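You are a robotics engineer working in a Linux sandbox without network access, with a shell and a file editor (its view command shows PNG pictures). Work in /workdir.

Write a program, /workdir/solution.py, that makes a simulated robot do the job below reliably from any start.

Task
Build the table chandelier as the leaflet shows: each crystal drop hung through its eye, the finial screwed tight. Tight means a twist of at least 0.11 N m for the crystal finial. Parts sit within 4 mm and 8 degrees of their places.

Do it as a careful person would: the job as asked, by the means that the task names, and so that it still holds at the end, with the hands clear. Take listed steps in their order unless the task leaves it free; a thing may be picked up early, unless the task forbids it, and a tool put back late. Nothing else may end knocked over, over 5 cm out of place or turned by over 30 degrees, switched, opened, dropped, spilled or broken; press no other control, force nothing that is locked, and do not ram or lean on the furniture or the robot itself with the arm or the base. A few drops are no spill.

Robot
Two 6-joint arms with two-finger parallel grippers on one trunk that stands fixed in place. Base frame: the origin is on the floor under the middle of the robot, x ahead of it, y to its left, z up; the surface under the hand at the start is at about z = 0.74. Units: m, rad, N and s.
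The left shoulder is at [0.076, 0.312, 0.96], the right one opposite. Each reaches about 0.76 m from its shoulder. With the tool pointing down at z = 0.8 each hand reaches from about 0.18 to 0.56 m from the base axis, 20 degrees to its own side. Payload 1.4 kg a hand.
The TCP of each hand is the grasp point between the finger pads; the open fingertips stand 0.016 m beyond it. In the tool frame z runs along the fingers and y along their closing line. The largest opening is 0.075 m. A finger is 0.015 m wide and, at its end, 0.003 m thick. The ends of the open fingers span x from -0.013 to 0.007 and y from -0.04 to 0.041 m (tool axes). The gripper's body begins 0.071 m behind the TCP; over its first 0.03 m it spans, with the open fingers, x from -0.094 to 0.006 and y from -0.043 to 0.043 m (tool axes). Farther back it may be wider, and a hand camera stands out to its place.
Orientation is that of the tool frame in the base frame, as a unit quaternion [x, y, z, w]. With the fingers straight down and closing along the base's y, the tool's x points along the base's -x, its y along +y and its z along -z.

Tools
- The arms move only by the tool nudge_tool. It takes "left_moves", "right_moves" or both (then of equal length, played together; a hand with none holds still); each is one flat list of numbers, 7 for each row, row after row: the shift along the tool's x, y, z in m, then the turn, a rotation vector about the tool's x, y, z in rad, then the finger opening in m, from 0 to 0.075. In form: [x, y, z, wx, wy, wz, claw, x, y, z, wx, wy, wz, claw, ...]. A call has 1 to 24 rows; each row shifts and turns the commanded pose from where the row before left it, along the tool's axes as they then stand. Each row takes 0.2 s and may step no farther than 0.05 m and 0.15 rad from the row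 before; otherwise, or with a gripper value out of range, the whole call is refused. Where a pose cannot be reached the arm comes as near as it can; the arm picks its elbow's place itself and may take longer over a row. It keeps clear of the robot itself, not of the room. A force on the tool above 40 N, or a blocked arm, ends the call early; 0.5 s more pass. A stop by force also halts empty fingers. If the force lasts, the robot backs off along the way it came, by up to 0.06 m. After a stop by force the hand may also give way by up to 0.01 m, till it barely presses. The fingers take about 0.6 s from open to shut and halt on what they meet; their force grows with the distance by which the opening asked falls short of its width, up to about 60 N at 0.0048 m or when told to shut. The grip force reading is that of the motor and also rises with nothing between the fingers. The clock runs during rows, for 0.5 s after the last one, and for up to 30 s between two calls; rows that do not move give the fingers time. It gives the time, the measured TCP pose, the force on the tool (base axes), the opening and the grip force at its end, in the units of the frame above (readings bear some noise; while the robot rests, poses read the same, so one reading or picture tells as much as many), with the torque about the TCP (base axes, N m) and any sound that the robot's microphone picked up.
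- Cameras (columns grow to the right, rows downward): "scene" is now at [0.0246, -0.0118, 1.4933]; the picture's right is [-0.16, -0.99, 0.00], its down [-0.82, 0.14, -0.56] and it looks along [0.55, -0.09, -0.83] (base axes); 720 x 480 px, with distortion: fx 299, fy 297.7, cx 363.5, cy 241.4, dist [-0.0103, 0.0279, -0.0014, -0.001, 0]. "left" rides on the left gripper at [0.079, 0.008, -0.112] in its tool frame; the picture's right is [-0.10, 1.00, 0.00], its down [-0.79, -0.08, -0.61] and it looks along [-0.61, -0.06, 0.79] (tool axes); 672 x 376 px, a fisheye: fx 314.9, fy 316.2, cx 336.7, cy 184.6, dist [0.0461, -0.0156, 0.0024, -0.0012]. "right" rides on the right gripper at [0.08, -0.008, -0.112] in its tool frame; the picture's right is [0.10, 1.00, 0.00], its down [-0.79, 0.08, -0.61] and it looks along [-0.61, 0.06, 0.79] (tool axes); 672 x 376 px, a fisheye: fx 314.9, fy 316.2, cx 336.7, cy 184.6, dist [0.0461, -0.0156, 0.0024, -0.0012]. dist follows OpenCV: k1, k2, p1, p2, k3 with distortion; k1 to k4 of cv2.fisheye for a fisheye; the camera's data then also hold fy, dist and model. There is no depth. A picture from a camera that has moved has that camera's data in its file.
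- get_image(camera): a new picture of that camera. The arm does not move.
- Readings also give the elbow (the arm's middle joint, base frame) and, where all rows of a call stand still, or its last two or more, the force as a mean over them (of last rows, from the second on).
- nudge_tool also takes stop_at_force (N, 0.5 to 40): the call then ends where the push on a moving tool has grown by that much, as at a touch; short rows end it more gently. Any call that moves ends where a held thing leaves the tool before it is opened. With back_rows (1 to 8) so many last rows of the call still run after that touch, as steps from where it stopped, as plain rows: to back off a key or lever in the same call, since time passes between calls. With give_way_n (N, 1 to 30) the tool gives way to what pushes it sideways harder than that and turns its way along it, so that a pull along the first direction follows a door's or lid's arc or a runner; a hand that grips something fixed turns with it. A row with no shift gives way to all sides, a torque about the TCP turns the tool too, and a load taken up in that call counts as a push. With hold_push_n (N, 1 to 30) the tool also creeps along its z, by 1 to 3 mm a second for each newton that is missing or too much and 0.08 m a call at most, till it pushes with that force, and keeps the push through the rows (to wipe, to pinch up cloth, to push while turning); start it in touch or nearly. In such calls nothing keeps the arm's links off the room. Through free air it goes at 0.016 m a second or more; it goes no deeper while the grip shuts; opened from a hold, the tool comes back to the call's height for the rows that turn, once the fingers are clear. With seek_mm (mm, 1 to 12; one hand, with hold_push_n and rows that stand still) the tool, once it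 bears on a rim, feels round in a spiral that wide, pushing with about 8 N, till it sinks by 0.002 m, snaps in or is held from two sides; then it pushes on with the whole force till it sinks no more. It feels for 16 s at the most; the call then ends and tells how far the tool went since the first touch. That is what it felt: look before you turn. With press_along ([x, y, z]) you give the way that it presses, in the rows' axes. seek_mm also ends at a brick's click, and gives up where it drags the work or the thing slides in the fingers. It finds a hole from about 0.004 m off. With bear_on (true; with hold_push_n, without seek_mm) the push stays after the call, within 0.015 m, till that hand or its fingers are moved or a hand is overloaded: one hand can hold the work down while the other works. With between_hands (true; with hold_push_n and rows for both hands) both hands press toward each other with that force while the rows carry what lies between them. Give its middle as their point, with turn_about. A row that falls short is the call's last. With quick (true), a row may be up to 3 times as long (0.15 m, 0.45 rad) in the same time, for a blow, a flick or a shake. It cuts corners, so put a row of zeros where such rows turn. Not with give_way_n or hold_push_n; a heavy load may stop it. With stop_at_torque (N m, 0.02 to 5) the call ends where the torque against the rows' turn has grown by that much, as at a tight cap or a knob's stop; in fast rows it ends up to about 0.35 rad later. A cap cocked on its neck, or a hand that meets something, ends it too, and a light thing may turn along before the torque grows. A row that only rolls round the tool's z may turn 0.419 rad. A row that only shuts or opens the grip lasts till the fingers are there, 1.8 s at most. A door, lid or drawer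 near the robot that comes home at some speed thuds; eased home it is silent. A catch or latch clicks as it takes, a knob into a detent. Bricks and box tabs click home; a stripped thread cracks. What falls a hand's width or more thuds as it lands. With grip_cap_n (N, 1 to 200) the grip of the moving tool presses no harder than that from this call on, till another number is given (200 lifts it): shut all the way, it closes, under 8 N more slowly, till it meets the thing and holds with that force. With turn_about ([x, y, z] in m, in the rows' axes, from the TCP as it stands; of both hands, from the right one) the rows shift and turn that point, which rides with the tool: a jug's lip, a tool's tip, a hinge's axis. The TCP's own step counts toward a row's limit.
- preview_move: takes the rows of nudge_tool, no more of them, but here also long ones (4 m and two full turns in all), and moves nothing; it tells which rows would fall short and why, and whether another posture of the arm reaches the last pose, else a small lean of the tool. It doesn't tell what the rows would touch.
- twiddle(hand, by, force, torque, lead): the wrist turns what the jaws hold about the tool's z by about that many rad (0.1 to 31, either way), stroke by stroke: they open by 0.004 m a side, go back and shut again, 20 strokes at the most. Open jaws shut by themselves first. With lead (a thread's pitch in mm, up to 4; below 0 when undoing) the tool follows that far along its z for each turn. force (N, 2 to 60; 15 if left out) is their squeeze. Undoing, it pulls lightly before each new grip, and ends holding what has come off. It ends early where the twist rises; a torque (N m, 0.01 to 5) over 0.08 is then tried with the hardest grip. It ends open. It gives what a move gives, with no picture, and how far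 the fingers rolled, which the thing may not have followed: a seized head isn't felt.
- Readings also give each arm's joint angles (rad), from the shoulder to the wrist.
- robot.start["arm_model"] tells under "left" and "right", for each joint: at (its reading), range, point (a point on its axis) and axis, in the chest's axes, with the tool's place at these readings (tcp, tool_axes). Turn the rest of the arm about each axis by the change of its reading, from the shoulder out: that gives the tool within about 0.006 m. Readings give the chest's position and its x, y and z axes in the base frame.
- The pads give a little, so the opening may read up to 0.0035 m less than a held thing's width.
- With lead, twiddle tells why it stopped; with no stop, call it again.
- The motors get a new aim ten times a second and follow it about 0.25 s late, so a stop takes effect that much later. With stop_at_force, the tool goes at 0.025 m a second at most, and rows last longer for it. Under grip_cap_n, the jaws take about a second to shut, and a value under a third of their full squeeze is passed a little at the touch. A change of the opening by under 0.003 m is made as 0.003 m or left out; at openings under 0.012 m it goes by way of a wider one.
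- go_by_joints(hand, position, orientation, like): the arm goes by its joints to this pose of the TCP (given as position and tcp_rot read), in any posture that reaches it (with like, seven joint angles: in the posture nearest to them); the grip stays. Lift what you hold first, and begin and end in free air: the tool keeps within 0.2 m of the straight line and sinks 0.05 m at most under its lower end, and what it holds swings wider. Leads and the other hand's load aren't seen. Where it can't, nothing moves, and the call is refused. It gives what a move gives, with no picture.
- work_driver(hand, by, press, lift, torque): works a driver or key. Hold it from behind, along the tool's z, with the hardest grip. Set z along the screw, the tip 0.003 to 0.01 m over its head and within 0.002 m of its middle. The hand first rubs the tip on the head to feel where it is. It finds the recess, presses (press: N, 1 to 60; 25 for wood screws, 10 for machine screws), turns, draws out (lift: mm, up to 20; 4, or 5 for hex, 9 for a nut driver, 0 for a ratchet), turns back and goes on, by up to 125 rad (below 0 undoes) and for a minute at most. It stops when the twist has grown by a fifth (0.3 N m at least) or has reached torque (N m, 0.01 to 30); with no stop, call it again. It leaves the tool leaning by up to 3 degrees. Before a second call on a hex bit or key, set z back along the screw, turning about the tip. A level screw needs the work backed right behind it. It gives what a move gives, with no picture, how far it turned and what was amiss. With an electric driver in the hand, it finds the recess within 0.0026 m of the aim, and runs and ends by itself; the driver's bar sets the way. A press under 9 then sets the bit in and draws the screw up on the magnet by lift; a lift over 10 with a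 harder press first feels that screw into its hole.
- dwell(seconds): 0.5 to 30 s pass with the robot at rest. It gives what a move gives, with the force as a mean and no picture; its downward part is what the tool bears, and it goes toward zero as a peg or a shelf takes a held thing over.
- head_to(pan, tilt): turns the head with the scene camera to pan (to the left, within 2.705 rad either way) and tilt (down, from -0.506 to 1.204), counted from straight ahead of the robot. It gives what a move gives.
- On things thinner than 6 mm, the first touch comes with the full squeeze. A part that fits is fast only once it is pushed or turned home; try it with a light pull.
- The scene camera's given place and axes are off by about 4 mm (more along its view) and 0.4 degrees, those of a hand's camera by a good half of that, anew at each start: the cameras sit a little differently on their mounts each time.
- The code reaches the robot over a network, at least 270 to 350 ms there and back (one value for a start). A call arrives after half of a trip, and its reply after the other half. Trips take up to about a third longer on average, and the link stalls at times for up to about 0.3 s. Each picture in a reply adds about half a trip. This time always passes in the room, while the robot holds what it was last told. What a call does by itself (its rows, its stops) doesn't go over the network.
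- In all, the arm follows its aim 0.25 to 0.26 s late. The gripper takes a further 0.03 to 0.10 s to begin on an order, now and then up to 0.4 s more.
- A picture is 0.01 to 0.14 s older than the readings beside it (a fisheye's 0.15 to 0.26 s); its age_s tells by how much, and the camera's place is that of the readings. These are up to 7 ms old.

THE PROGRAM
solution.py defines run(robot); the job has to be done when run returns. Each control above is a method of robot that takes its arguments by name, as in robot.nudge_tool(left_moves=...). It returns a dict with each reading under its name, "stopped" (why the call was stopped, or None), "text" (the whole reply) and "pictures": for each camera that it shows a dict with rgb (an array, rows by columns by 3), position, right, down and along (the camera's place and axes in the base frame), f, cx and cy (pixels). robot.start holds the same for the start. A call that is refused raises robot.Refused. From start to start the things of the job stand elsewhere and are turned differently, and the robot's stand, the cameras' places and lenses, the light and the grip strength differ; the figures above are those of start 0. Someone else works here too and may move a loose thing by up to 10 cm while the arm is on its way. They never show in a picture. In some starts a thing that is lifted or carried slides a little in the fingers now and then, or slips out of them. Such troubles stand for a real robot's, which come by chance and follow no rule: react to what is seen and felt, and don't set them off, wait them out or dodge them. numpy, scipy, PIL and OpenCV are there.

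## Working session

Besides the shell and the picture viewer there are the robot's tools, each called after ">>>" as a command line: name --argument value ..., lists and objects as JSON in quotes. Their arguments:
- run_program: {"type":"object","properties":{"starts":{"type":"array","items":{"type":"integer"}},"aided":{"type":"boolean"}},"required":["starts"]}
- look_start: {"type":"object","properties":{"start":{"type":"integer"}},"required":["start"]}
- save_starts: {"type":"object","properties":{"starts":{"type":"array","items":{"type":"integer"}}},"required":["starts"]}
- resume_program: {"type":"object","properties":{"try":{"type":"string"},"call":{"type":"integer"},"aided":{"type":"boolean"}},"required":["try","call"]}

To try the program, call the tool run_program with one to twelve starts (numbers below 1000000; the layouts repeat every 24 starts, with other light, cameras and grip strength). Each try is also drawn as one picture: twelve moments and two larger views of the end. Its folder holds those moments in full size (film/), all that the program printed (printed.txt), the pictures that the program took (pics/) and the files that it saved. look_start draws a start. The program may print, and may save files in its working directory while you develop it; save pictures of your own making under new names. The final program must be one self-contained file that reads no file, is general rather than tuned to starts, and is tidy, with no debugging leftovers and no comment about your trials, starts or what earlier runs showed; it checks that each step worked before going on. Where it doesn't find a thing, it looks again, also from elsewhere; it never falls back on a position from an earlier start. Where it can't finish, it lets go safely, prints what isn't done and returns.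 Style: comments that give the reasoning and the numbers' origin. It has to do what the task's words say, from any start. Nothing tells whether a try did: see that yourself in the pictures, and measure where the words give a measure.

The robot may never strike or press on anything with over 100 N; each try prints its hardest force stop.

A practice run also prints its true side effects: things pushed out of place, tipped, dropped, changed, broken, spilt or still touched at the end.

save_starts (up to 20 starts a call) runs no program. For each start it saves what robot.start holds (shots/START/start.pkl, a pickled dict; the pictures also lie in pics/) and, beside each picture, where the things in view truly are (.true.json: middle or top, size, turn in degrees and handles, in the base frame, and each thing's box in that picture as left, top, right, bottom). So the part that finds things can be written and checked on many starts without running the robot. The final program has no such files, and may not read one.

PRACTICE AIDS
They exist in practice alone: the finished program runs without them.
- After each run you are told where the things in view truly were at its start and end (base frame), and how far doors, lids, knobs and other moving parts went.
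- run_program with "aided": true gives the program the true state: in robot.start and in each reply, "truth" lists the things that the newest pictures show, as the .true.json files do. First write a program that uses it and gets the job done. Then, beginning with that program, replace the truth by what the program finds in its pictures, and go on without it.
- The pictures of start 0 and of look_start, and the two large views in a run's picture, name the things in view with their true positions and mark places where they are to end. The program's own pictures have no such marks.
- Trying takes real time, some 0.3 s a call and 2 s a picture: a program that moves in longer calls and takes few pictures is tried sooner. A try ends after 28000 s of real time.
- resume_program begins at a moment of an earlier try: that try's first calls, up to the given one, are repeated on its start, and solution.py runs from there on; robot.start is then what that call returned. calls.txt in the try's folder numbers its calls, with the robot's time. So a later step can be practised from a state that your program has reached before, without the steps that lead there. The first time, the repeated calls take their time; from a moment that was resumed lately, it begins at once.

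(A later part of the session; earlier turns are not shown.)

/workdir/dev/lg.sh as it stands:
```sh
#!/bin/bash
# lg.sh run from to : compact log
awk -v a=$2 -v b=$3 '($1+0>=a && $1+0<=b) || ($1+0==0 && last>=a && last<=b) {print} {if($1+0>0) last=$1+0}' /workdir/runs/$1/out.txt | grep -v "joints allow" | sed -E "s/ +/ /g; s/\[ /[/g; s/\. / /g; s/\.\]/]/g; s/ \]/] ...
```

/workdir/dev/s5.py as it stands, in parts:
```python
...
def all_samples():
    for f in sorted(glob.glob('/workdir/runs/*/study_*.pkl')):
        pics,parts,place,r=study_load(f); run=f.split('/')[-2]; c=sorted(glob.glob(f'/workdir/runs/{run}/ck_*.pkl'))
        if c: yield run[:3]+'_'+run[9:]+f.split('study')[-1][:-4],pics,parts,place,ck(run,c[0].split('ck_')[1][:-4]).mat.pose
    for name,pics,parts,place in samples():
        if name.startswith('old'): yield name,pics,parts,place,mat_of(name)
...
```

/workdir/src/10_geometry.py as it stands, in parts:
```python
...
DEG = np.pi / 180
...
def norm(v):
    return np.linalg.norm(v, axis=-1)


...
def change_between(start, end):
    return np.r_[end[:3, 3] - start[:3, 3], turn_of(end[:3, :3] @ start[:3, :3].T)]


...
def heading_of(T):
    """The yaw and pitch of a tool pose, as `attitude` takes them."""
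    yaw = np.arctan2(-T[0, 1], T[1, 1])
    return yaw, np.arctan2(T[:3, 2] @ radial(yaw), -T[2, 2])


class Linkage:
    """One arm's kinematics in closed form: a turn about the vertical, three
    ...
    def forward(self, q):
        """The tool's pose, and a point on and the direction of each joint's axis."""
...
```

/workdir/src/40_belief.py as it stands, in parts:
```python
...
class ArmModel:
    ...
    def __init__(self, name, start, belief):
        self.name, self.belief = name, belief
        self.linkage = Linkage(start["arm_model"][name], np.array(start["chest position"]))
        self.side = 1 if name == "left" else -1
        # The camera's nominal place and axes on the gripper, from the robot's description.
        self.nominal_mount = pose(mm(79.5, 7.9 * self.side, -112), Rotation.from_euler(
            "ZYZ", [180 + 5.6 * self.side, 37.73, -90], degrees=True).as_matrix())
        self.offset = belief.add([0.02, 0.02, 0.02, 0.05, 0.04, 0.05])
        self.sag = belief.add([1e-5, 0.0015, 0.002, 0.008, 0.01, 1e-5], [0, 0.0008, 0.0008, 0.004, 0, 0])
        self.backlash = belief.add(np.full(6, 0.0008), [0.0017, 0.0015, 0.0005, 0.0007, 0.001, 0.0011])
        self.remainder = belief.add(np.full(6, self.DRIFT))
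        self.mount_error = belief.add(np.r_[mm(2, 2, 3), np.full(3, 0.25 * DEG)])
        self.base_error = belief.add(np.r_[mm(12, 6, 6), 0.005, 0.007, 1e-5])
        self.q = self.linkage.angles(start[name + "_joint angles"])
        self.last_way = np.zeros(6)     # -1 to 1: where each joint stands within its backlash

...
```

```bash
cd /workdir && n=$(grep -B1 "Trouble" runs/032_start71/out.txt | head -1 | awk '{print $1}'); echo $n; W=170 dev/lg.sh 032_start71 $((n-62)) $((n+50)) | cut -c1-150
```

```text
555
 493 1139.8 see 493_right finial 0.46 42/91 sd [1 0.7 0.8] d [-0.2 0 -0.3] [0 0 0.1]
 494 1142.7 claw r (0, 25) -> 0.0282 20.9
 495 1146.6 mv r 12 at [500 -219 816] [11 15] err [-0.6 0 -0.4] [-0.1 0.4 -0] w 0.40 tw -0.01
 496 1146.6 see 496_right see_load 0.33 21/92 sd [1 0.5 1] d [0.3 -0.9 0] [0 -0.1 0]
 496 1146.6 see 496_right <genexpr> 0.67 41/91 sd [1 0.5 3.8] d [1.6 -0.2 4.8] [1 -4.7 0]
 496 1146.6 see 496_right <genexpr> 0.68 41/90 sd [1 0.5 3.8] d [1.4 -0.2 4.8] [-0.2 1.7 0]
 496 1146.6 see 496_right <genexpr> 0.68 41/90 sd [1 0.5 3.8] d [1.7 -0.2 4.6] [2.2 -10.9 0]
 497 1151.4 mv r 12 at [442 -109 948] [27 18] err [-0.5 0.6 0.7] [0.2 0.2 0.1] w 0.41 tw -0.07
 498 1155.1 mv r 11 at [361 -43 980] [41 10] err [-0.3 0.1 2.3] [0.2 -0.2 0] w 0.40 tw -0.03
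 499 1155.1 see 499_right foot 0.86 12/17 sd [1.1 1.1 0.8] d [0.4 0.4 0.4] [0.1 -0.1 0]
 499 1155.1 see 499_right small star 0.77 43/56 sd [0.9 0.9 0.9] d [0.5 -0.4 0.3] [0.1 -0.2 0.2]
 500 1157.6 mv r 2 at [361 -43 964] [41 9] err [-0.4 -0.5 0.2] [-0.1 0.1 -0.1] w 0.40 tw 0.01
 501 1157.6 see 501_right foot 0.81 13/21 sd [0.9 0.8 0.7] d [0.2 0.3 0.2] [0 0 0]
 501 1157.6 see 501_right small star 0.66 35/55 sd [0.5 0.6 0.6] d [0.5 0.1 0] [0.1 0 0]
 501 1157.6 see 501_right see_load 0.72 44/90 sd [0.8 0.8 1] d [-0.4 0.6 -0.1] [0.4 0.4 -0.1]
 502 1160.1 mv r 2 at [361 -45 961] [41 9] err [-0.1 0.1 1.2] [0.2 -0.1 0] w 0.40 tw -0.01
 503 1163.7 mv r 11 at [360 -45 950] [41 10] err [0.6 -0.2 11.1] [1.1 -1.1 -0] w 0.40 tw -0.01
 504 1168.7 mv r 18 at [360 -42 958] [-9 11] err [1.2 1 3.6] [0.7 -0.3 0.1] w 0.40 tw 0.01
 505 1171.0 mv r 4 at [362 -39 968] [-9 12] err [0.9 0.7 1.2] [0.1 -0.2 0] w 0.40 tw 0.03
 506 1174.6 mv r 10 at [365 -42 969] [41 12] err [-0.7 -0.6 0.9] [0 0 0.1] w 0.40 tw 0.06
 507 1176.8 mv r 4 at [360 -46 960] [41 10] err [0.6 -0.2 2] [0.2 -0.4 0.1] w 0.40 tw 0.01
 508 1178.7 mv r 2 at [361 -46 960] [40 10] err [0.1 -0.1 2.1] [0.2 -0.3 0.2] w 0.40 tw 0.01
 509 1180.5 mv r 2 at [361 -46 960] [40 10] err [0.5 0.1 2.3] [0.3 -0.3 0.2] w 0.39 tw 0.04
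 510 1182.4 mv r 2 at [361 -46 959] [41 10] err [0.3 -0.3 2.5] [0.1 -0.4 -0.1] w 0.39 tw -0.01
 511 1184.2 mv r 2 at [361 -46 959] [41 10] err [0.2 -0.3 2.5] [0.1 -0.4 -0] w 0.39 tw 0.03
 512 1186.0 mv r 2 at [361 -46 959] [40 10] err [0 0 2.5] [0.2 -0.3 0.1] w 0.39 tw -0.00
 513 1190.2 mv r 11 at [360 -46 950] [41 10] err [5.3 3.8 9.3] [1.4 -1.6 -0.1] w 0.39 tw -0.04
 514 1195.2 mv r 18 at [364 -39 956] [-9 12] err [0.3 -1.4 2.6] [-0.2 -0.4 0.3] w 0.39 tw 0.01
 515 1197.5 mv r 4 at [366 -39 966] [-9 13] err [1.7 0.4 1.4] [0.2 -0.2 -0.1] w 0.39 tw -0.01
 516 1201.4 mv r 10 at [369 -42 967] [41 13] err [-0.3 -0.1 0.5] [0 0.1 -0.1] w 0.39 tw -0.02
 517 1203.6 mv r 4 at [359 -45 960] [41 10] err [1.9 0.7 2.1] [0.5 -0.6 0] w 0.39 tw -0.00
 518 1205.5 mv r 2 at [359 -45 960] [41 10] err [2 0.6 2.1] [0.3 -0.6 -0.1] w 0.39 tw -0.00
 519 1207.4 mv r 2 at [359 -45 960] [41 10] err [2 0.7 1.4] [0.2 -0.6 -0.1] w 0.38 tw 0.01
 520 1209.2 mv r 2 at [359 -45 960] [41 10] err [1.8 0.9 2] [0.3 -0.7 -0] w 0.38 tw -0.01
 521 1211.0 mv r 2 at [359 -45 960] [41 10] err [1.6 1.2 2] [0.3 -0.6 0] w 0.38 tw 0.00
 522 1212.9 mv r 2 at [359 -45 960] [41 10] err [1.6 1.2 1.5] [0.4 -0.5 0.2] w 0.38 tw 0.00
 523 1216.3 mv r 10 at [359 -45 950] [41 10] err [2.3 1.4 9.7] [0.8 -1 0.1] w 0.38 tw -0.01
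 524 1221.3 mv r 18 at [360 -40 957] [-9 11] err [1.4 0.6 3.4] [0.5 -0.5 -0.1] w 0.38 tw 0.02
 525 1223.5 mv r 4 at [363 -38 967] [-9 12] err [-0.4 1.4 0.5] [0.3 0.1 0.1] w 0.38 tw 0.02
 526 1227.4 mv r 10 at [364 -40 967] [41 12] err [-1 0.2 -0.3] [0.1 0.4 0] w 0.38 tw 0.00
 527 1229.4 mv r 3 at [362 -46 960] [41 10] err [1.1 1.3 0.5] [0.5 -0.1 -0.1] w 0.38 tw -0.00
 528 1231.2 mv r 2 at [362 -46 960] [41 10] err [1.3 1.1 0.5] [0.2 -0.3 0.1] w 0.38 tw 0.01
 529 1233.0 mv r 2 at [362 -46 960] [41 10] err [1 1.1 0.3] [0.3 -0.2 0] w 0.38 tw 0.04
 530 1234.9 mv r 2 at [362 -46 960] [41 10] err [0.9 1.2 0.3] [0.3 -0.2 -0.1] w 0.38 tw -0.04
 531 1236.8 mv r 2 at [362 -46 960] [41 10] err [1 1 0.3] [0.2 -0.2 -0.1] w 0.38 tw 0.01
 532 1238.5 mv r 2 at [362 -46 960] [41 10] err [1.1 0.9 0.3] [0.3 -0.2 -0.2] w 0.38 tw 0.03
 533 1241.7 mv r 9 at [362 -46 950] [41 10] err [0 1.8 9.8] [1 -0.8 0.2] w 0.38 tw 0.01
 534 1247.0 mv r 18 at [361 -41 957] [-9 11] err [0.9 1.9 3.6] [0.5 -0.3 -0.1] w 0.38 tw 0.03
 535 1249.3 mv r 4 at [363 -38 967] [-9 12] err [-0.5 0.4 -1.4] [0 0.3 0] w 0.38 tw -0.01
 536 1252.9 mv r 10 at [364 -40 966] [41 12] err [-0.8 -1.2 0.1] [-0.2 0.4 -0.1] w 0.38 tw -0.02
 537 1254.7 mv r 2 at [360 -44 960] [41 10] err [0.9 0.3 2.9] [0.1 -0.2 -0] w 0.38 tw 0.00
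 538 1256.5 mv r 2 at [360 -43 960] [41 9] err [0.9 -0.3 2.1] [0.1 -0.5 -0.1] w 0.38 tw -0.03
 539 1258.4 mv r 2 at [360 -43 960] [41 10] err [1.3 0.3 1.8] [0 -0.4 0] w 0.38 tw 0.03
 540 1260.3 mv r 2 at [360 -43 960] [41 10] err [1.3 0.3 1.8] [0 -0.4 -0] w 0.38 tw 0.01
 541 1262.1 mv r 2 at [360 -43 960] [41 10] err [1.6 0.3 1] [0.1 -0.4 -0.1] w 0.38 tw -0.01
 542 1264.0 mv r 2 at [360 -43 960] [41 10] err [1.6 0.8 1] [0.1 -0.4 -0] w 0.38 tw -0.02
 543 1267.4 mv r 10 at [359 -43 950] [41 10] err [0.8 0.9 9.6] [1 -1 0.2] w 0.38 tw -0.02
 544 1272.5 mv r 18 at [359 -39 957] [-9 11] err [2.3 1 3.8] [0.3 -0.9 0.1] w 0.38 tw -0.02
 545 1274.8 mv r 4 at [363 -36 967] [-9 13] err [-0.4 -0.2 -0.6] [0.1 0.3 -0.1] w 0.38 tw -0.01
 546 1278.7 mv r 10 at [364 -40 966] [41 12] err [-1.8 -0.9 -0.5] [-0.2 0.6 -0] w 0.38 tw -0.01
 547 1280.5 mv r 2 at [362 -44 960] [41 10] err [-1.1 0.3 2.7] [0.3 0.1 0.1] w 0.38 tw -0.01
 548 1282.3 mv r 2 at [362 -45 960] [41 10] err [-0.6 0.7 1.6] [0.4 0 0.1] w 0.38 tw -0.02
 549 1284.2 mv r 2 at [362 -44 960] [41 10] err [-0.4 0.5 1.5] [0.3 0 0] w 0.38 tw -0.02
 550 1286.1 mv r 2 at [362 -44 960] [41 10] err [-0.6 0.7 1.6] [0.4 0 0.1] w 0.37 tw 0.02
 551 1287.9 mv r 2 at [362 -44 960] [41 10] err [-0.2 0.2 1.6] [0.3 -0.1 0] w 0.37 tw -0.03
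 552 1291.5 mv r 11 at [362 -43 950] [41 10] err [0.2 0.3 9.7] [0.6 -0.3 0] w 0.37 tw -0.01
 553 1296.6 mv r 18 at [361 -41 957] [-9 10] err [1.1 1.6 3.1] [0.4 -0.4 0.2] w 0.37 tw 0.00
 554 1298.8 mv r 4 at [363 -37 966] [-9 11] err [0.6 0.5 -1.6] [-0.2 0.3 0] w 0.37 tw 0.01
 555 1302.5 mv r 10 at [365 -40 965] [41 11] err [-1.5 -1.5 -1.9] [-0.5 0.6 -0.1] w 0.37 tw 0.01
Trouble with the finial: the finial does not find the thread
 555 1302.5 WITHDRAW left None 0.0293
 556 1303.5 WITHDRAW right finial 0.0279
 558 1306.9 mv r 5 at [365 -39 972] [41 12] err [-0.5 0 -0.8] [0 0.2 -0] w 0.40 tw -0.00
 559 1309.2 mv r 4 at [365 -39 980] [41 12] err [-0.5 -0.6 -1.3] [-0.4 0.3 -0] w 0.40 tw -0.02
 560 1313.8 mv r 10 at [365 -92 978] [100 30] err [-1.6 0.4 -1.1] [-0.3 0.5 -0] w 0.41 tw 0.00
 561 1313.8 see 561_right foot 0.80 4/29 sd [2.4 2.3 0.9] d [-2 -3.1 -0.8] [-0.1 0.1 -0]
 561 1313.8 see 561_right small star 0.76 42/55 sd [2.2 2.2 0.9] d [0.2 1.8 0.1] [0.1 0 -0.1]
 562 1320.1 mv r 13 at [314 -41 978] [10 30] err [-0.1 -0.3 -1.2] [-0.3 0.2 -0.1] w 0.41 tw -0.00
 563 1320.1 see 563_right foot 1.00 3/13 sd [1.3 1.5 1] d [-0.3 -0.8 -0.3] [-0.1 0 -0]
 563 1320.1 see 563_right small star 0.83 48/58 sd [1 1.3 1] d [0.2 -1.1 -0.4] [-0.1 0 0.1]
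 564 1324.1 mv r 5 at [333 -56 997] [40 15] err [-1.5 0 -2.2] [-0.4 0.7 0.3] w 0.41 tw -0.02
 565 1324.1 see 565_right foot 0.44 7/22 sd [1.3 1.2 0.9] d [-0.4 0.3 -0] [0 0 0]
 565 1324.1 see 565_right small star 0.80 28/35 sd [0.9 0.9 0.9] d [0 -0.2 -0] [0 0 -0.1]
 566 1327.0 mv r 4 at [362 -43 980] [51 10] err [-2 -1.1 -3.9] [-0.6 0.6 -0] w 0.41 tw 0.00
 567 1327.0 see 567_right foot 0.92 12/13 sd [1.1 1.1 0.8] d [0.1 0 0.1] [0 0 -0]
 567 1327.0 see 567_right small star 0.62 34/55 sd [0.8 0.8 0.8] d [-0.4 -0.5 -0.7] [-0.1 0.1 0.1]
 568 1329.5 mv r 2 at [362 -43 964] [51 9] err [0.2 -0.1 -1.3] [-0.2 0.2 0.2] w 0.42 tw -0.02
 569 1329.5 see 569_right foot 1.00 8/8 sd [0.8 0.8 0.6] d [0.8 0 0.3] [0 -0.1 -0]
 569 1329.5 see 569_right small star 0.56 28/50 sd [0.5 0.5 0.6] d [0.4 0.3 0.2] [0.1 -0.1 0]
 569 1329.5 see 569_right see_load 0.49 31/94 sd [0.7 0.8 1] d [-0.6 -0.9 -0.3] [-3.1 2.6 -0.1]
 569 1329.5 see 569_right <genexpr> 0.57 37/94 sd [0.7 0.8 3.6] d [0.5 0.1 -1] [-7.5 5.3 -0]
 569 1329.5 see 569_right <genexpr> 0.62 33/84 sd [0.7 0.8 3.6] d [0.3 0.2 4.1] [6.1 -5.3 -0]
 569 1329.5 see 569_right <genexpr> 0.67 44/96 sd [0.7 0.8 3.6] d [0.9 0.5 -1.3] [-4 2.5 0.1]
 570 1333.3 mv r 7 at [360 -45 960] [51 21] err [-0.7 -0.1 -0.5] [-0.1 0.3 -0] w 0.42 tw -0.06
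 571 1335.1 mv r 2 at [360 -46 960] [51 21] err [0 0 -0.3] [0 0 -0] w 0.42 tw 0.04
 572 1338.3 mv r 9 at [360 -45 950] [51 21] err [0.1 0.1 7.7] [0.6 -0.9 0.2] w 0.42 tw 0.03
 573 1343.5 mv r 18 at [359 -41 955] [1 22] err [0.3 0.1 3.5] [0.2 0 0.2] w 0.42 tw -0.02
 574 1346.0 mv r 5 at [362 -38 966] [1 24] err [0.5 -0.6 -1.4] [-0.4 0.2 -0.1] w 0.42 tw 0.05
 575 1349.8 mv r 10 at [365 -43 965] [51 24] err [-0.8 -0.3 -2.7] [-0.3 0.5 0.2] w 0.42 tw -0.05
 576 1351.7 mv r 2 at [361 -47 961] [51 22] err [-1 -1 -0.3] [-0.2 0.2 0.1] w 0.42 tw 0.00
 577 1353.6 mv r 2 at [361 -47 961] [51 22] err [-0.8 -0.6 -0.2] [-0.2 0.1 0.2] w 0.42 tw 0.05
 578 1355.4 mv r 2 at [361 -47 961] [51 22] err [0.1 0.1 0] [0 0 0] w 0.42 tw 0.04
 579 1358.9 mv r 10 at [360 -47 950] [51 21] err [-0.8 -1 7.7] [0.2 0 -0.1] w 0.42 tw -0.00
 580 1364.1 mv r 18 at [358 -44 955] [1 22] err [-0.7 1.5 3.6] [0.6 -0.1 0.4] w 0.42 tw -0.01
 581 1366.6 mv r 5 at [361 -40 966] [1 23] err [-3.5 -2.8 -6.9] [-1 1.3 0] w 0.42 tw -0.05
 583 1368.8 claw r (0.0464,) -> 0.0469 0.2
 584 1371.7 mv r 7 at [357 -43 1004] [1 22] err [-0.1 -0.8 -1.5] [-0.4 0.4 0] w 0.00 tw -0.04
 585 1373.2 claw r (0.0464,) -> 0.0469 0.0
 586 1378.3 mv r 11 at [352 -89 1027] [85 30] err [0.6 0.8 0] [0 0.2 0.1] w 0.00 tw 0.06
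 587 1378.3 see 587_right small star 0.69 38/57 sd [3 3 1] d [0 1.7 -0.5] [0 0.1 -2.3]
 587 1378.3 see 587_right finial 0.69 42/61 sd [0.8 1 0.8] d [0.2 0.1 -0.3] [0 -0.3 -0.2]
 588 1384.5 mv r 12 at [316 -27 1027] [-4 30] err [0.2 -1.1 -2.5] [-0.3 0.5 -0] w 0.00 tw -0.00
 589 1384.5 see 589_right small star 0.77 41/53 sd [1.1 1.3 1] d [0.8 -0.7 0.6] [0.1 -0.1 -0.1]
 589 1384.5 see 589_right finial 0.67 40/60 sd [0.6 0.7 0.7] d [0.1 -1 0.2] [0.4 0.1 -0.2]
 590 1388.8 mv r 7 at [347 -44 1021] [40 15] err [-0.5 -0.2 -1.9] [-0.2 0.5 0.1] w 0.00 tw -0.02
 591 1388.8 see 591_right small star 0.77 27/35 sd [1 1 0.9] d [0.2 0 0.1] [0 0 -0]
 591 1388.8 see 591_right finial 0.74 46/62 sd [0.6 0.6 0.7] d [0.3 -0.2 0.1] [0 0.1 -0.2]
 592 1391.7 mv r 3 at [364 -40 990] [40 10] err [-1 0.4 -2.1] [-0.3 0.3 -0] w 0.00 tw -0.05
 593 1391.7 see 593_right small star 0.64 28/44 sd [0.7 0.7 0.7] d [-0.1 -0.7 -0.3] [-0.1 0.1 -0]
 593 1391.7 see 593_right finial 0.82 59/72 sd [0.5 0.5 0.6] d [0.2 -0.2 0] [-0.2 0.1 0.3]
 594 1394.8 mv r 5 at [364 -41 957] [40 10] err [-1.1 -0.3 -0.2] [-0.2 0.2 -0.1] w 0.00 tw -0.02
 595 1399.9 mv r 15 at [365 -41 957] [120 10] err [1.6 -0.7 2.7] [0.1 -0.2 -0.1] w 0.00 tw -0.02
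 596 1399.9 see 596_right small star 0.62 32/52 sd [0.9 0.9 0.9] d [0.7 -0.1 0.5] [0 -0.1 -0.1]
 596 1399.9 see 596_right finial 0.67 58/87 sd [0.5 0.5 0.6] d [0.1 0.1 -0.4] [0.2 -0.1 -0.1]
 597 1402.4 mv r 2 at [366 -41 957] [120 10] err [0 -0.5 -2] [-0.3 0.2 -0] w 0.00 tw -0.01
 598 1404.2 mv r 2 at [366 -41 957] [120 10] err [0.8 -0.1 -1.3] [-0.2 0.1 -0.1] w 0.00 tw -0.04
 599 1406.1 mv r 2 at [366 -41 957] [120 10] err [0.8 -0.1 -1] [-0.1 0 -0.1] w 0.00 tw 0.00
 600 1408.0 mv r 2 at [366 -41 956] [120 10] err [0.1 0 0] [-0.1 -0.1 0.2] w 0.00 tw -0.01
 601 1410.4 claw r (0, 25) -> 0.0285 23.1
 602 1413.4 mv r 8 at [365 -41 957] [100 10] err [-1 -0.1 -1] [-0.1 0.6 0.1] w -2.00 tw 0.06
 603 1416.5 mv r 8 at [365 -41 957] [80 10] err [-0.9 0.2 -1.1] [-0.1 0.5 0.1] w -2.00 tw 0.01
 604 1419.6 mv r 8 at [364 -41 957] [60 10] err [-0.8 0.6 -0.7] [0.1 0.5 0.1] w -2.00 tw 0.01
 605 1422.6 mv r 8 at [364 -41 957] [40 10] err [-0.4 0.3 -1.3] [0 0.5 0.2] w -2.00 tw -0.02
```

```bash
cd /workdir && cat dev/v.py | head -40; W=170 dev/lg.sh 032_start71 478 494 | cut -c1-150; python dev/v.py 032_start71 493 496 501 569 s=3 c=2 b=230,130,450,300
```

```text
# v.py run n1 n2 ... [s=scale] [c=cols] [b=x0,y0,x1,y1 (upright)] [o=0 no overlay]
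import sys,glob,pickle,cv2,numpy as np
import os
if os.path.exists('/workdir/view/a.png'): os.remove('/workdir/view/a.png')
run=sys.argv[1]; opt=dict(a.split('=') for a in sys.argv[2:] if '=' in a); ns=[int(a) for a in sys.argv[2:] if '=' not in a]
S=float(opt.get('s',1.5)); F=pickle.load(open(f'/workdir/runs/{run}/dbg.pkl','rb'))['fits']; ims=[]
files=[f for f in sorted(glob.glob(f'/workdir/runs/{run}/pics/*.png'),key=lambda f:int(f.split('/')[-1].split('_')[0])) if not f.split('/')[-1].startswith('000')]
calls=[int(l.split()[0]) for l in open(f'/workdir/runs/{run}/calls.txt') if 'get_image' in l]
idx=dict(zip(calls[::-1],files[::-1]))
for n in ns:
    f=[idx[n]] if n in idx else []
    if not f: print('no',n); continue
    f=f[-1]; im=cv2.imread(f); im=(255*(im/255)**float(opt.get('g',0.75))).astype(np.uint8); H,W=im.shape[:2]; hand='scene' not in f
    if hand: im=im[::-1,::-1].copy()
    b=[int(x) for x in opt['b'].split(',')] if 'b' in opt else [0,0,W,H]
    im=cv2.resize(im[b[1]:b[3],b[0]:b[2]],None,fx=S,fy=S,interpolation=cv2.INTER_CUBIC)
    if opt.get('o','1')!='0':
        for name,thing,share,p,e in F:
            if int(name.split('_')[0])==n:
                p=p.astype(float); p=np.array([W-1,H-1])-p if hand else p
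                for u,v in (p-b[:2]+0.5)*S-0.5: cv2.circle(im,(int(u*8),int(v*8)),6,(0,255,0) if share>0.6 else (0,0,255),-1,cv2.LINE_AA,3)
    cv2.putText(im,str(n),(4,16),0,0.6,(0,255,255),2); ims.append(im)
cols=int(opt.get('c',2)); H=max(i.shape[0] for i in ims);W=max(i.shape[1] for i in ims)
ims=[cv2.copyMakeBorder(i,0,H-i.shape[0],0,W-i.shape[1],0) for i in ims]
while len(ims)%cols: ims.append(np.zeros_like(ims[0]))
cv2.imwrite('/workdir/view/a.png',np.vstack([np.hstack(ims[i:i+cols]) for i in range(0,len(ims),cols)]))
 478 1111.6 mv r 15 at [489 -310 841] [18 24] err [-0.3 -1 0.1] [-0.2 0 0.1] w 0.40 tw 0.02
 479 1115.9 mv r 14 at [486 -221 803] [10 55] err [0 -0.9 -1.2] [-0.2 0 -0.4] w 0.40 tw 0.02
 480 1115.9 see 480_right mat 0.99 199/442 sd [1.1 0.9 1.1] d [0.1 0.7 0.1] [0 0 0.1]
 480 1115.9 see 480_right see_load 0.35 25/97 sd [1 0.5 1] d [0.2 0.5 -3.2] [0.8 0.4 -0]
 480 1115.9 see 480_right <genexpr> 0.38 27/99 sd [1 0.5 5.1] d [0.6 0.6 -3] [0.3 0.6 -0.1]
 480 1115.9 see 480_right <genexpr> 0.38 26/95 sd [1 0.5 5.1] d [0.1 0.3 -3.1] [1 -0.2 0.1]
 480 1115.9 see 480_right <genexpr> 0.38 28/100 sd [1 0.5 5.1] d [-0.4 0.6 -3.2] [1.2 -1.2 -0.1]
 481 1119.0 mv r 4 at [486 -221 784] [10 55] err [-1.4 -1.3 -1.1] [-0.3 0.3 -0.3] w 0.40 tw 0.01
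 482 1120.9 mv r 2 at [486 -221 785] [10 55] err [0.4 -0.3 0.3] [-0.1 -0.1 -0.1] w 0.40 tw 0.01
 483 1124.0 mv r 8 at [486 -221 776] [10 55] err [4.6 0.3 5.9] [0.1 -1.3 -0.2] w 0.40 tw 0.07
 485 1126.3 claw r (0.0464,) -> 0.0461 0.0
 486 1129.2 mv r 7 at [490 -220 827] [10 56] err [-0.1 -0.2 -0.5] [0 0.1 -0] w 0.00 tw 0.10
 487 1129.2 see 487_right finial 0.59 51/86 sd [2.6 2.4 1] d [8.2 1.8 1.9] [0 -0.3 -0.1]
 487 1129.2 plan finial [10 15] cpu 70
 488 1130.9 claw r (0.0464,) -> 0.0461 0.0
 489 1134.5 mv r 7 at [498 -219 827] [10 15] err [-1 0.9 1.3] [0.1 0 0.1] w 0.00 tw -0.02
 490 1134.5 see 490_right finial 0.46 32/69 sd [1.7 1.1 0.9] d [3.8 -0.5 1.4] [0 -0.3 0.5]
 491 1136.9 mv r 2 at [500 -219 827] [11 16] err [0.3 0.2 0.1] [0.1 -0.1 -0.1] w 0.00 tw -0.01
 492 1139.8 mv r 7 at [500 -219 782] [11 15] err [-0.2 0.1 -0.7] [-0.1 0 -0.1] w 0.00 tw -0.02
 493 1139.8 see 493_right finial 0.46 42/91 sd [1 0.7 0.8] d [-0.2 0 -0.3] [0 0 0.1]
 494 1142.7 claw r (0, 25) -> 0.0282 20.9
```

View /workdir/view/a.png

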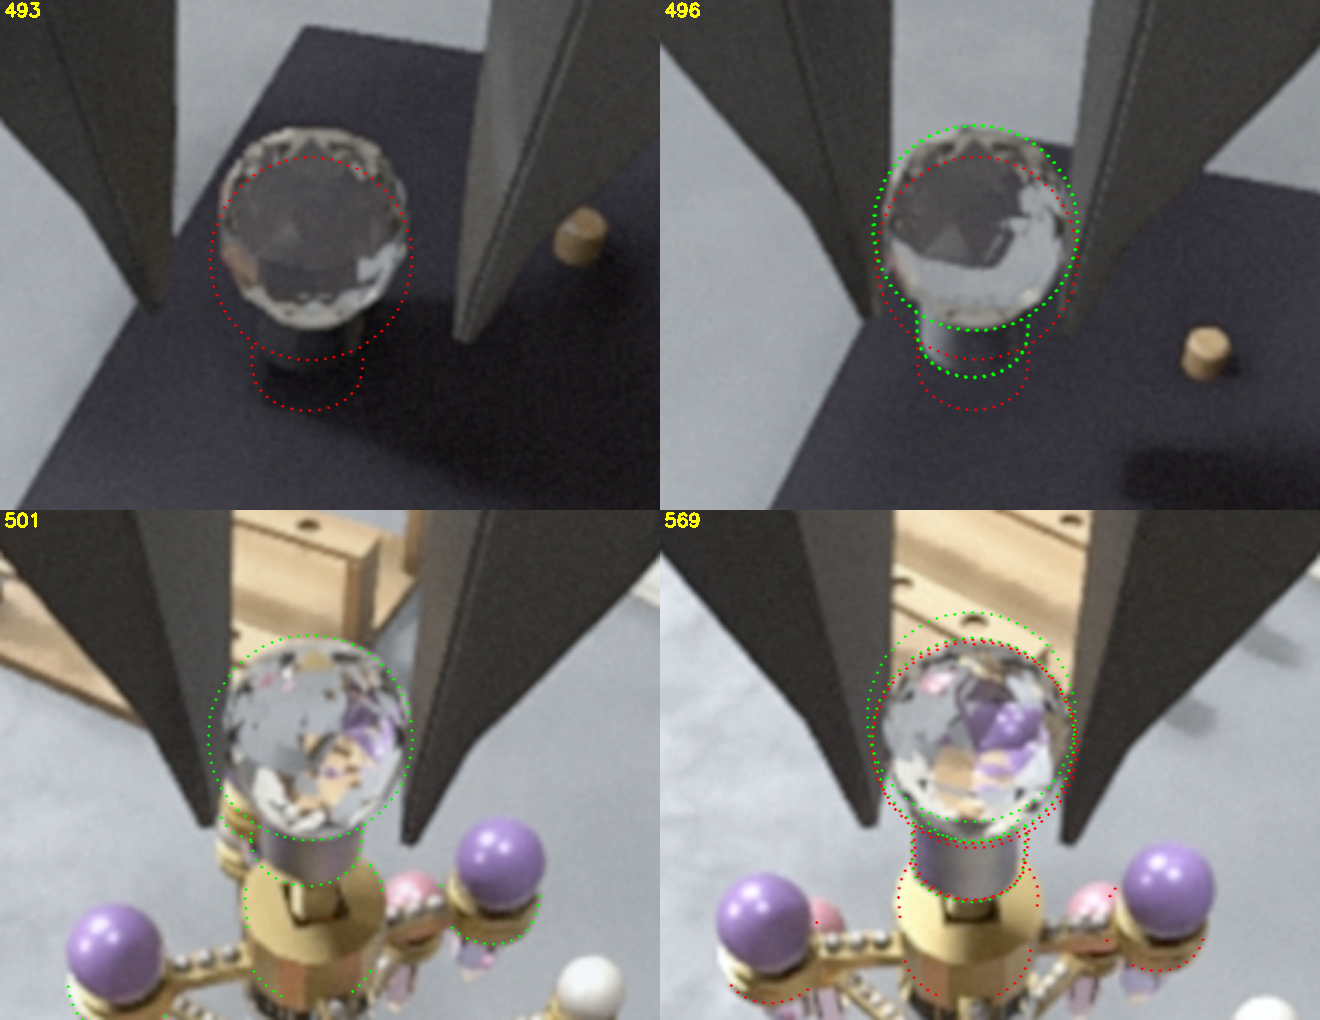

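```bash
cd /workdir && W=170 dev/lg.sh 032_start71 455 478 | cut -c1-160; python dev/v.py 032_start71 473 477 480 487 490 s=2 c=2 b=170,80,500,300
```

```text
 455 1053.4 mv l 2 at [348 -68 971] [-92 29] err [-0.2 -0.1 -0.3] [-0.1 0 0.1] w 0.15 tw -0.01
 456 1053.4 see 456_left foot 0.80 4/49 sd [0.8 0.8 0.7] d [0.1 -0.6 0.5] [-0.1 -0.1 -0]
 456 1053.4 see 456_left small star 0.64 57/136 sd [0.5 0.6 0.7] d [-0.3 0.5 0.8] [0 -0.3 0.2]
 456 1053.4 see 456_left see_load 0.90 60/91 sd [0.5 1 1] d [-0.2 -0.1 0.3] [1.1 -0.6 -0.1]
 457 1055.9 mv l 2 at [348 -68 967] [-91 29] err [0.2 -0.5 0.6] [-0.3 -0.2 -0.2] w 0.15 tw 0.03
 458 1057.8 mv l 2 at [349 -69 967] [-91 29] err [-0.3 -0.2 0.1] [-0.1 0.1 0] w 0.15 tw 0.01
 459 1062.2 mv l 15 at [348 -67 950] [-92 31] err [0.8 -1.1 0.2] [-0.1 -0.1 0.2] w 0.15 tw 0.01
 460 1065.5 mv l 9 at [349 -69 925] [-89 31] err [0.3 -1.5 -0.4] [-0.3 0 -0.4] w 0.15 tw -0.05
 461 1067.5 mv l 3 at [349 -69 923] [-89 31] err [1.2 -1.3 1.4] [-0.4 0 -0.2] w 0.15 tw -0.01
 463 1069.8 claw l (0.0294,) -> 0.0293 0.2
 464 1072.6 mv l 7 at [350 -70 970] [-89 31] err [0.8 0 -1.1] [0.1 0 0.1] w 0.00 tw -0.01
 465 1072.6 see 465_left small star 0.63 37/128 sd [0.9 0.9 0.9] d [-0.1 0.1 0.3] [0 0.1 4.2]
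 465 1072.6 see 465_left foot 0.80 4/46 sd [0.8 0.8 0.6] d [0.1 0.3 -0.2] [0 0 0]
 465 1072.6 see 465_left purple drop 0.91 30/33 sd [0.8 0.8 0.7] d [0.6 0.4 -0.5] [0.1 0 0.5]
 465 1072.6 truth []
 465 1072.6 == checkpoint 465
 465 1072.6 DONE purple drop
 466 1078.1 mv l 15 at [438 290 980] [-25 16] err [0.8 -0.2 1] [-0.1 -0.3 -0.1] w 0.00 tw -0.01
 467 1082.4 mv l 14 at [220 530 1000] [45 0] err [0 0.3 3.2] [0.3 -0.5 -0.1] w 0.00 tw -0.04
 467 1082.4 plan finial [38 -21] cpu 68
 468 1085.6 claw r (0.0464,) -> 0.0467 0.0
 469 1091.0 mv r 15 at [434 -425 807] [38 -21] err [-0.6 0 -0.9] [0.2 -0.3 -0.1] w 0.00 tw 0.01
 470 1091.0 see 470_right finial 0.66 50/76 sd [3.3 2.5 1.3] d [-1.6 -1.6 -0.2] [-0.2 -0.3 5]
 471 1093.5 mv r 2 at [434 -425 807] [41 -21] err [-0.1 -0.1 0.6] [0.1 0 -0] w 0.00 tw -0.05
 472 1096.3 mv r 7 at [433 -425 762] [43 -21] err [-0.4 0.1 -1.3] [0.2 0.1 -0.1] w 0.00 tw 0.02
 473 1096.3 see 473_right finial 0.72 74/103 sd [0.8 0.7 1.2] d [1.3 -0.1 1.4] [0.3 -0.2 0.2]
 474 1098.7 mv r 2 at [433 -425 762] [44 -22] err [-0.6 0.2 -0.3] [0 0.1 0] w 0.00 tw -0.03
 475 1101.2 claw r (0, 25) -> 0.0291 22.7
 476 1105.0 mv r 12 at [433 -425 797] [44 -22] err [-0.9 0.1 -1.5] [0 0.3 0] w 0.40 tw -0.02
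 477 1105.0 see 477_right see_load 0.37 26/101 sd [0.8 0.8 1] d [-0.2 0.4 0.7] [0.4 -0.1 -0.8]
 477 1105.0 see 477_right <genexpr> 0.37 26/101 sd [0.8 0.8 1.4] d [-0.2 0.3 1.3] [0.8 -0.5 -0.8]
 477 1105.0 see 477_right <genexpr> 0.41 29/100 sd [0.8 0.8 1.4] d [-0.3 0.4 1.3] [0.1 0.1 -0.6]
 477 1105.0 see 477_right <genexpr> 0.31 22/101 sd [0.8 0.8 1.4] d [-0.2 0.4 1.3] [0.1 0 -0.8]
 478 1111.6 mv r 15 at [489 -310 841] [18 24] err [-0.3 -1 0.1] [-0.2 0 0.1] w 0.40 tw 0.02
```

View /workdir/view/a.png

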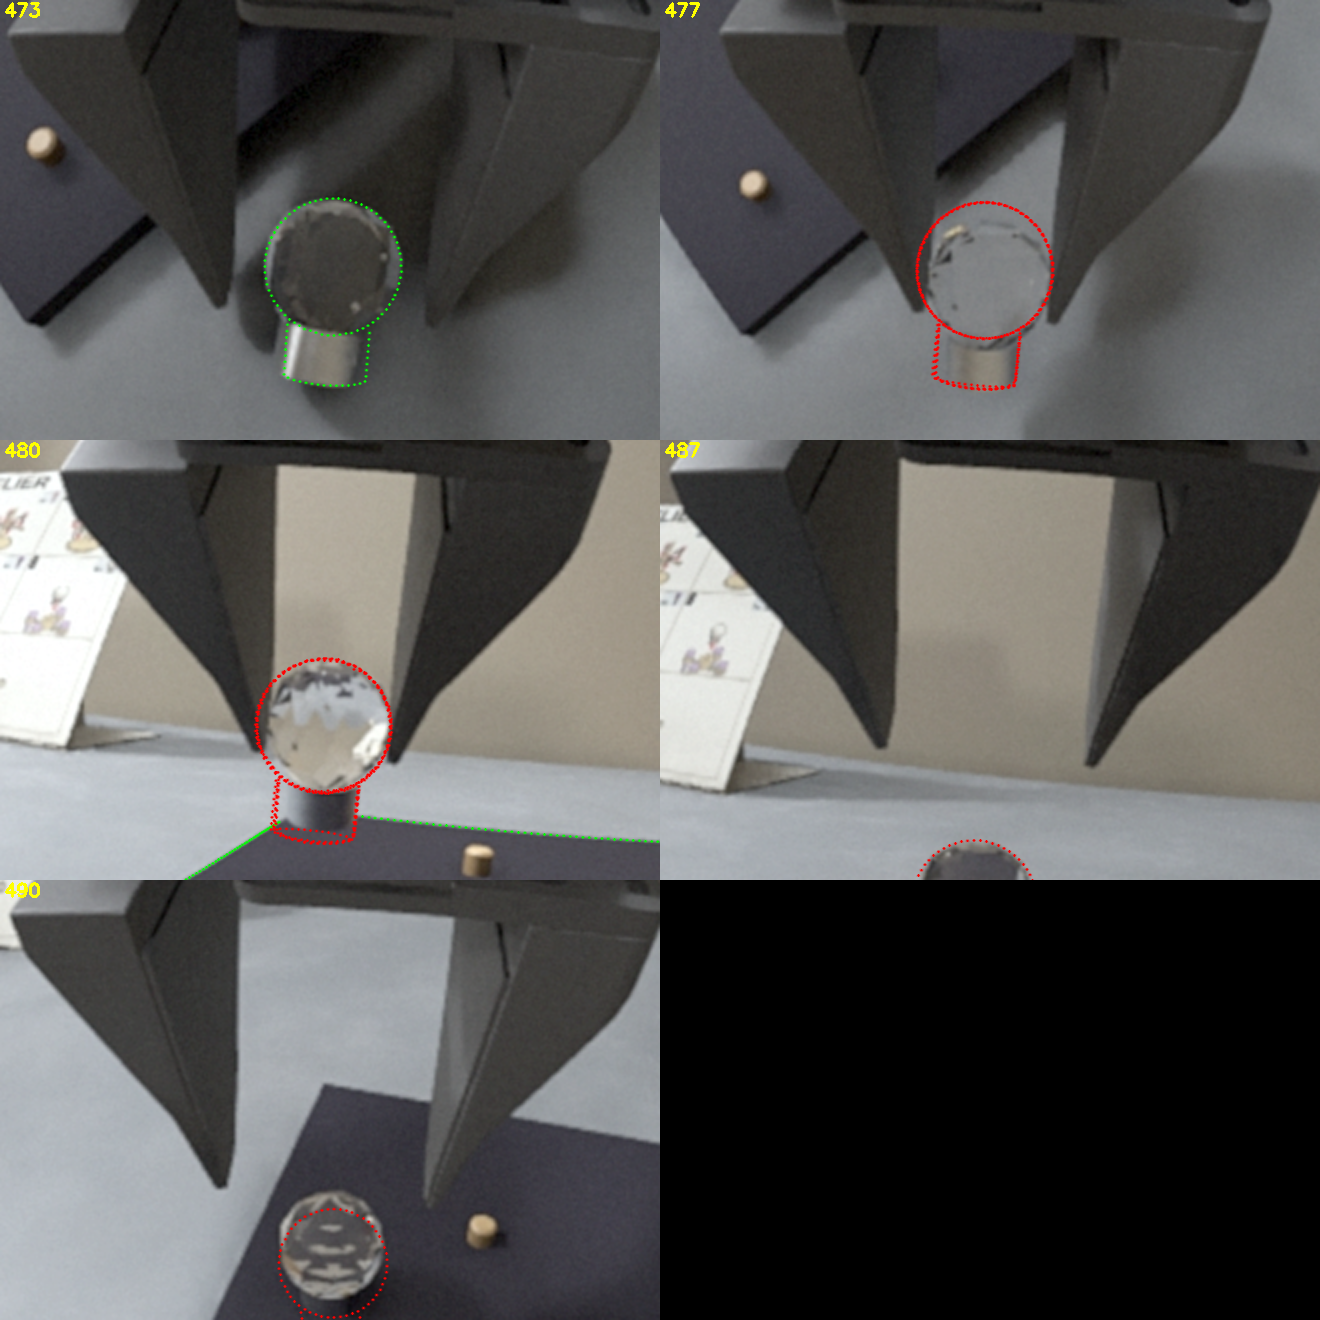

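```bash
cd /workdir && cat dev/lib.py; cat > dev/b1.py <<'E'
from lib import *
import glob,pickle
for run in sorted(glob.glob('/workdir/runs/03[12]_start*'))+sorted(glob.glob('/workdir/runs/028_start*')):
    try: D=pickle.load(open(run+'/dbg.pkl','rb'))
    except Exception as e: print(run,e); continue
    import json
    job=None
    f=sorted(glob.glob(run+'/ck_*.pkl'))
    start=pickle.load(open('/workdir/shots/0/start.pkl','rb'))
    L={n:Linkage(start['arm_model'][n],np.array(start['chest position'])) for n in('left','right')}
    worst=(0,)
    for n,name,path,tq,q,cq,dv,_,load,F,Tq in D['cmds']:
        if load=='foot':
            a,b=L[name].forward(q)[0],L[name].forward(cq)[0]; d=change_between(a,b)
            worst=max(worst,(norm(d[:3])*1e3,norm(d[3:]),n,round(heading_of(a)[1]/DEG),np.abs(cq-q).max()))
    print(run[-12:],np.round(worst,3))
E
cd dev && python b1.py
```

```text
import glob,pickle,sys,time,json,os
if os.path.exists('/workdir/view/a.png'): os.remove('/workdir/view/a.png')
for f in sorted(glob.glob('/workdir/src/[0-9]*.py')): exec(compile(open(f).read(),f,'exec'))
np.set_printoptions(linewidth=200,suppress=True,precision=2)
def load(run):
    L=pickle.load(open(f'/workdir/runs/{run}/log.pkl','rb')); out=[]; last=None; truth=None; hist=[]
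    for name,k,r in L:
        if 'left_position' in r: last=r; hist.append(r)
        if name=='get_image':
            c=k['camera']
            if c=='scene' and truth is None: truth=r.get('truth')
            out.append(dict(cam=c,p=r['pictures'][c],r=last,truth=r.get('truth'),hist=hist)); hist=[]
    return L[0][2],out,truth
def draw(pic,items,box=None,scale=3,label='',gamma=0.7):
    """items: (outline, pose, colour)"""
    im=(255*(pic.rgb/255)**gamma).astype(np.uint8)[...,::-1]
    pts=[pic.project(o.at(T)[0]) if hasattr(o,'at') else pic.project(carry(T,o)) for o,T,c in items]
    H,W=im.shape[:2]
    if box is None:
        a=np.vstack(pts); a=a[(a[:,0]>0)&(a[:,0]<W)&(a[:,1]>0)&(a[:,1]<H)]
        box=(0,0,W,H) if not len(a) else (max(0,int(a[:,0].min())-15),max(0,int(a[:,1].min())-15),min(W,int(a[:,0].max())+15),min(H,int(a[:,1].max())+15))
    x0,y0,x1,y1=box
    if scale>20: scale=scale/max(x1-x0,y1-y0)
    im=cv2.resize(np.ascontiguousarray(im[y0:y1,x0:x1]),None,fx=scale,fy=scale,interpolation=cv2.INTER_CUBIC)
    for p,(o,T,c) in zip(pts,items):
        ok=pic.look_up(pic.clear,p)
        for (u,v),k in zip((p-[x0,y0]+0.5)*scale-0.5,ok):
            cv2.circle(im,(int(u*8),int(v*8)),8,c if k else (128,128,128),-1,cv2.LINE_AA,3)
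    if pic.fisheye: im=im[::-1,::-1].copy()
    cv2.putText(im,label,(4,16),0,0.5,(0,255,255),1)
    return im
def sheet(ims,cols,out='/workdir/view/a.png'):
    H=max(i.shape[0] for i in ims);W=max(i.shape[1] for i in ims)
    ims=[cv2.copyMakeBorder(i,0,H-i.shape[0],0,W-i.shape[1],0) for i in ims]
    while len(ims)%cols: ims.append(np.zeros_like(ims[0]))
    cv2.imwrite(out,np.vstack([np.hstack(ims[i:i+cols]) for i in range(0,len(ims),cols)]))
COL=[(200,0,0),(0,140,255),(0,160,0),(0,0,220),(180,0,180),(0,180,180),(90,90,90),(0,0,0)]
class Plot:
    def __init__(s,xr,yr,title='',size=(320,260),gx=10,gy=10):
        s.im=np.full((size[1],size[0],3),255,np.uint8); s.xr,s.yr,s.size=xr,yr,size
        for x in np.arange(np.ceil(xr[0]/gx)*gx,xr[1],gx): cv2.line(s.im,s.p(x,yr[0]),s.p(x,yr[1]),(120,)*3 if abs(x)<1e-9 else (225,)*3)
        for y in np.arange(np.ceil(yr[0]/gy)*gy,yr[1],gy): cv2.line(s.im,s.p(xr[0],y),s.p(xr[1],y),(120,)*3 if abs(y)<1e-9 else (225,)*3)
        cv2.rectangle(s.im,(0,0),(size[0]-1,size[1]-1),(0,0,0)); cv2.putText(s.im,title,(4,14),0,0.45,(0,0,0),1)
    def p(s,x,y): return (int(np.clip((x-s.xr[0])/(s.xr[1]-s.xr[0]),0.005,0.995)*s.size[0]),int(np.clip((s.yr[1]-y)/(s.yr[1]-s.yr[0]),0.005,0.995)*s.size[1]))
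    def dot(s,x,y,c=0,r=2): cv2.circle(s.im,s.p(x,y),r,COL[c%8],-1,cv2.LINE_AA)
    def line(s,xs,ys,c=0):
        for k in range(len(xs)-1): cv2.line(s.im,s.p(xs[k],ys[k]),s.p(xs[k+1],ys[k+1]),COL[c%8],1,cv2.LINE_AA)
class _U(pickle.Unpickler):
    def find_class(s,m,n): return globals()[n] if n in globals() and isinstance(globals()[n],type) and not m.startswith(('numpy','scipy')) else super().find_class(m,n)
def ck(run,tag): return relink(_U(open(f'/workdir/runs/{run}/ck_{tag}.pkl','rb')).load()[0])
def relink(job):
    for t in job.things:
        if t.hold: t.hold={'foot':STEM_HOLD,'large star':LARGE_STAR_HOLD,'small star':SMALL_STAR_HOLD,'spacer':SPACER_HOLD,'finial':FINIAL_HOLD}.get(t.name,BEAD_HOLD)
    if isinstance(job.drops,dict):
        for c,ds in job.drops.items():
            for k,d in enumerate(ds): d.__class__=Drop; d.colour=c; d.slot=pose(rack_place(c,k))
        job.drops=sum(job.drops.values(),[]); job.chance=np.random.default_rng(0)
    if not hasattr(job,'failures'):
        job.failures=0
        for t in job.things: t.built_in=t.seat is not None
    return job

/031_start50 [64.94  0.19 54.   45.    0.09]
/031_start53 [69.14  0.19 47.   47.    0.1 ]
/031_start55 [83.38  0.21 75.   55.    0.1 ]
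/031_start57 [59.96  0.16 47.   46.    0.06]
/031_start58 [32.19  0.11 49.   47.    0.05]
/031_start60 [50.62  0.14 48.   45.    0.06]
/031_start61 [64.57  0.19 55.   46.    0.09]
/031_start62 [68.07  0.18 51.   47.    0.09]
/031_start63 [65.74  0.18 48.   45.    0.07]
/031_start64 [56.34  0.16 49.   48.    0.06]
/031_start66 [60.95  0.18 49.   45.    0.09]
/031_start68 [81.21  0.22 53.   46.    0.1 ]
/032_start53 [72.43  0.19 49.   47.    0.09]
/032_start55 [ 83.41   0.22 124.    55.     0.11]
/032_start58 [52.96  0.17 52.   43.    0.1 ]
/032_start66 [62.72  0.19 54.   45.    0.1 ]
/032_start70 [67.04  0.18 48.   45.    0.08]
/032_start71 [51.17  0.16 52.   45.    0.07]
/028_start27 [51.86  0.18 81.   49.    0.11]
/028_start28 [72.44  0.2  49.   47.    0.1 ]
/028_start30 [60.19  0.17 54.   46.    0.07]
/028_start35 [72.7   0.2  48.   48.    0.09]
/028_start41 [66.54  0.18 47.   50.    0.08]
/028_start45 [61.35  0.18 49.   46.    0.09]
```

```bash
cd /workdir && ls shots | tr '\n' ' '; cat > dev/b2.py <<'E'
from lib import *
for s in range(24):
    try: f=glob.glob(f'/workdir/shots/{s}/pics/*scene*.true.json')[0]
    except IndexError: continue
    t=json.load(open(f)); t=t if isinstance(t,list) else t.get('things',t)
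    foot=[x for x in t if 'foot' in x['name']]
    if not foot: print(s,'no foot'); continue
    p=np.array(foot[0].get('centre',foot[0].get('middle')))
    print(s,p,'R %.3f L %.3f'%(norm(p[:2]-[0.076,-0.312]),norm(p[:2]-[0.076,0.312])))
E
cd dev; python b2.py
```

```text
0 1 10 11 12 13 14 15 16 17 18 19 2 20 21 22 23 3 4 5 6 7 8 9 0 [ 0.54 -0.09  0.83] R 0.517 L 0.612
1 [ 0.51 -0.13  0.83] R 0.473 L 0.619
2 [ 0.53 -0.12  0.83] R 0.497 L 0.627
3 [ 0.52 -0.05  0.83] R 0.517 L 0.572
4 [0.59 0.01 0.83] R 0.610 L 0.598
5 [0.51 0.02 0.83] R 0.550 L 0.524
6 [0.57 0.   0.83] R 0.588 L 0.584
7 [0.61 0.05 0.83] R 0.648 L 0.597
8 [0.47 0.01 0.83] R 0.504 L 0.498
9 [0.46 0.   0.83] R 0.498 L 0.494
10 [ 0.47 -0.06  0.83] R 0.474 L 0.541
11 [0.58 0.   0.83] R 0.590 L 0.588
12 [ 0.51 -0.09  0.83] R 0.484 L 0.587
13 [ 0.51 -0.11  0.83] R 0.482 L 0.608
14 [0.58 0.   0.83] R 0.590 L 0.589
15 [ 0.52 -0.04  0.83] R 0.523 L 0.569
16 [ 0.55 -0.09  0.83] R 0.527 L 0.623
17 [0.53 0.09 0.83] R 0.607 L 0.502
18 [ 0.44 -0.06  0.83] R 0.440 L 0.518
19 [ 0.53 -0.05  0.83] R 0.526 L 0.586
20 [0.54 0.07 0.83] R 0.601 L 0.526
21 [ 0.59 -0.03  0.83] R 0.585 L 0.619
22 [ 0.5  -0.05  0.83] R 0.501 L 0.555
23 [ 0.54 -0.    0.83] R 0.553 L 0.557
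```

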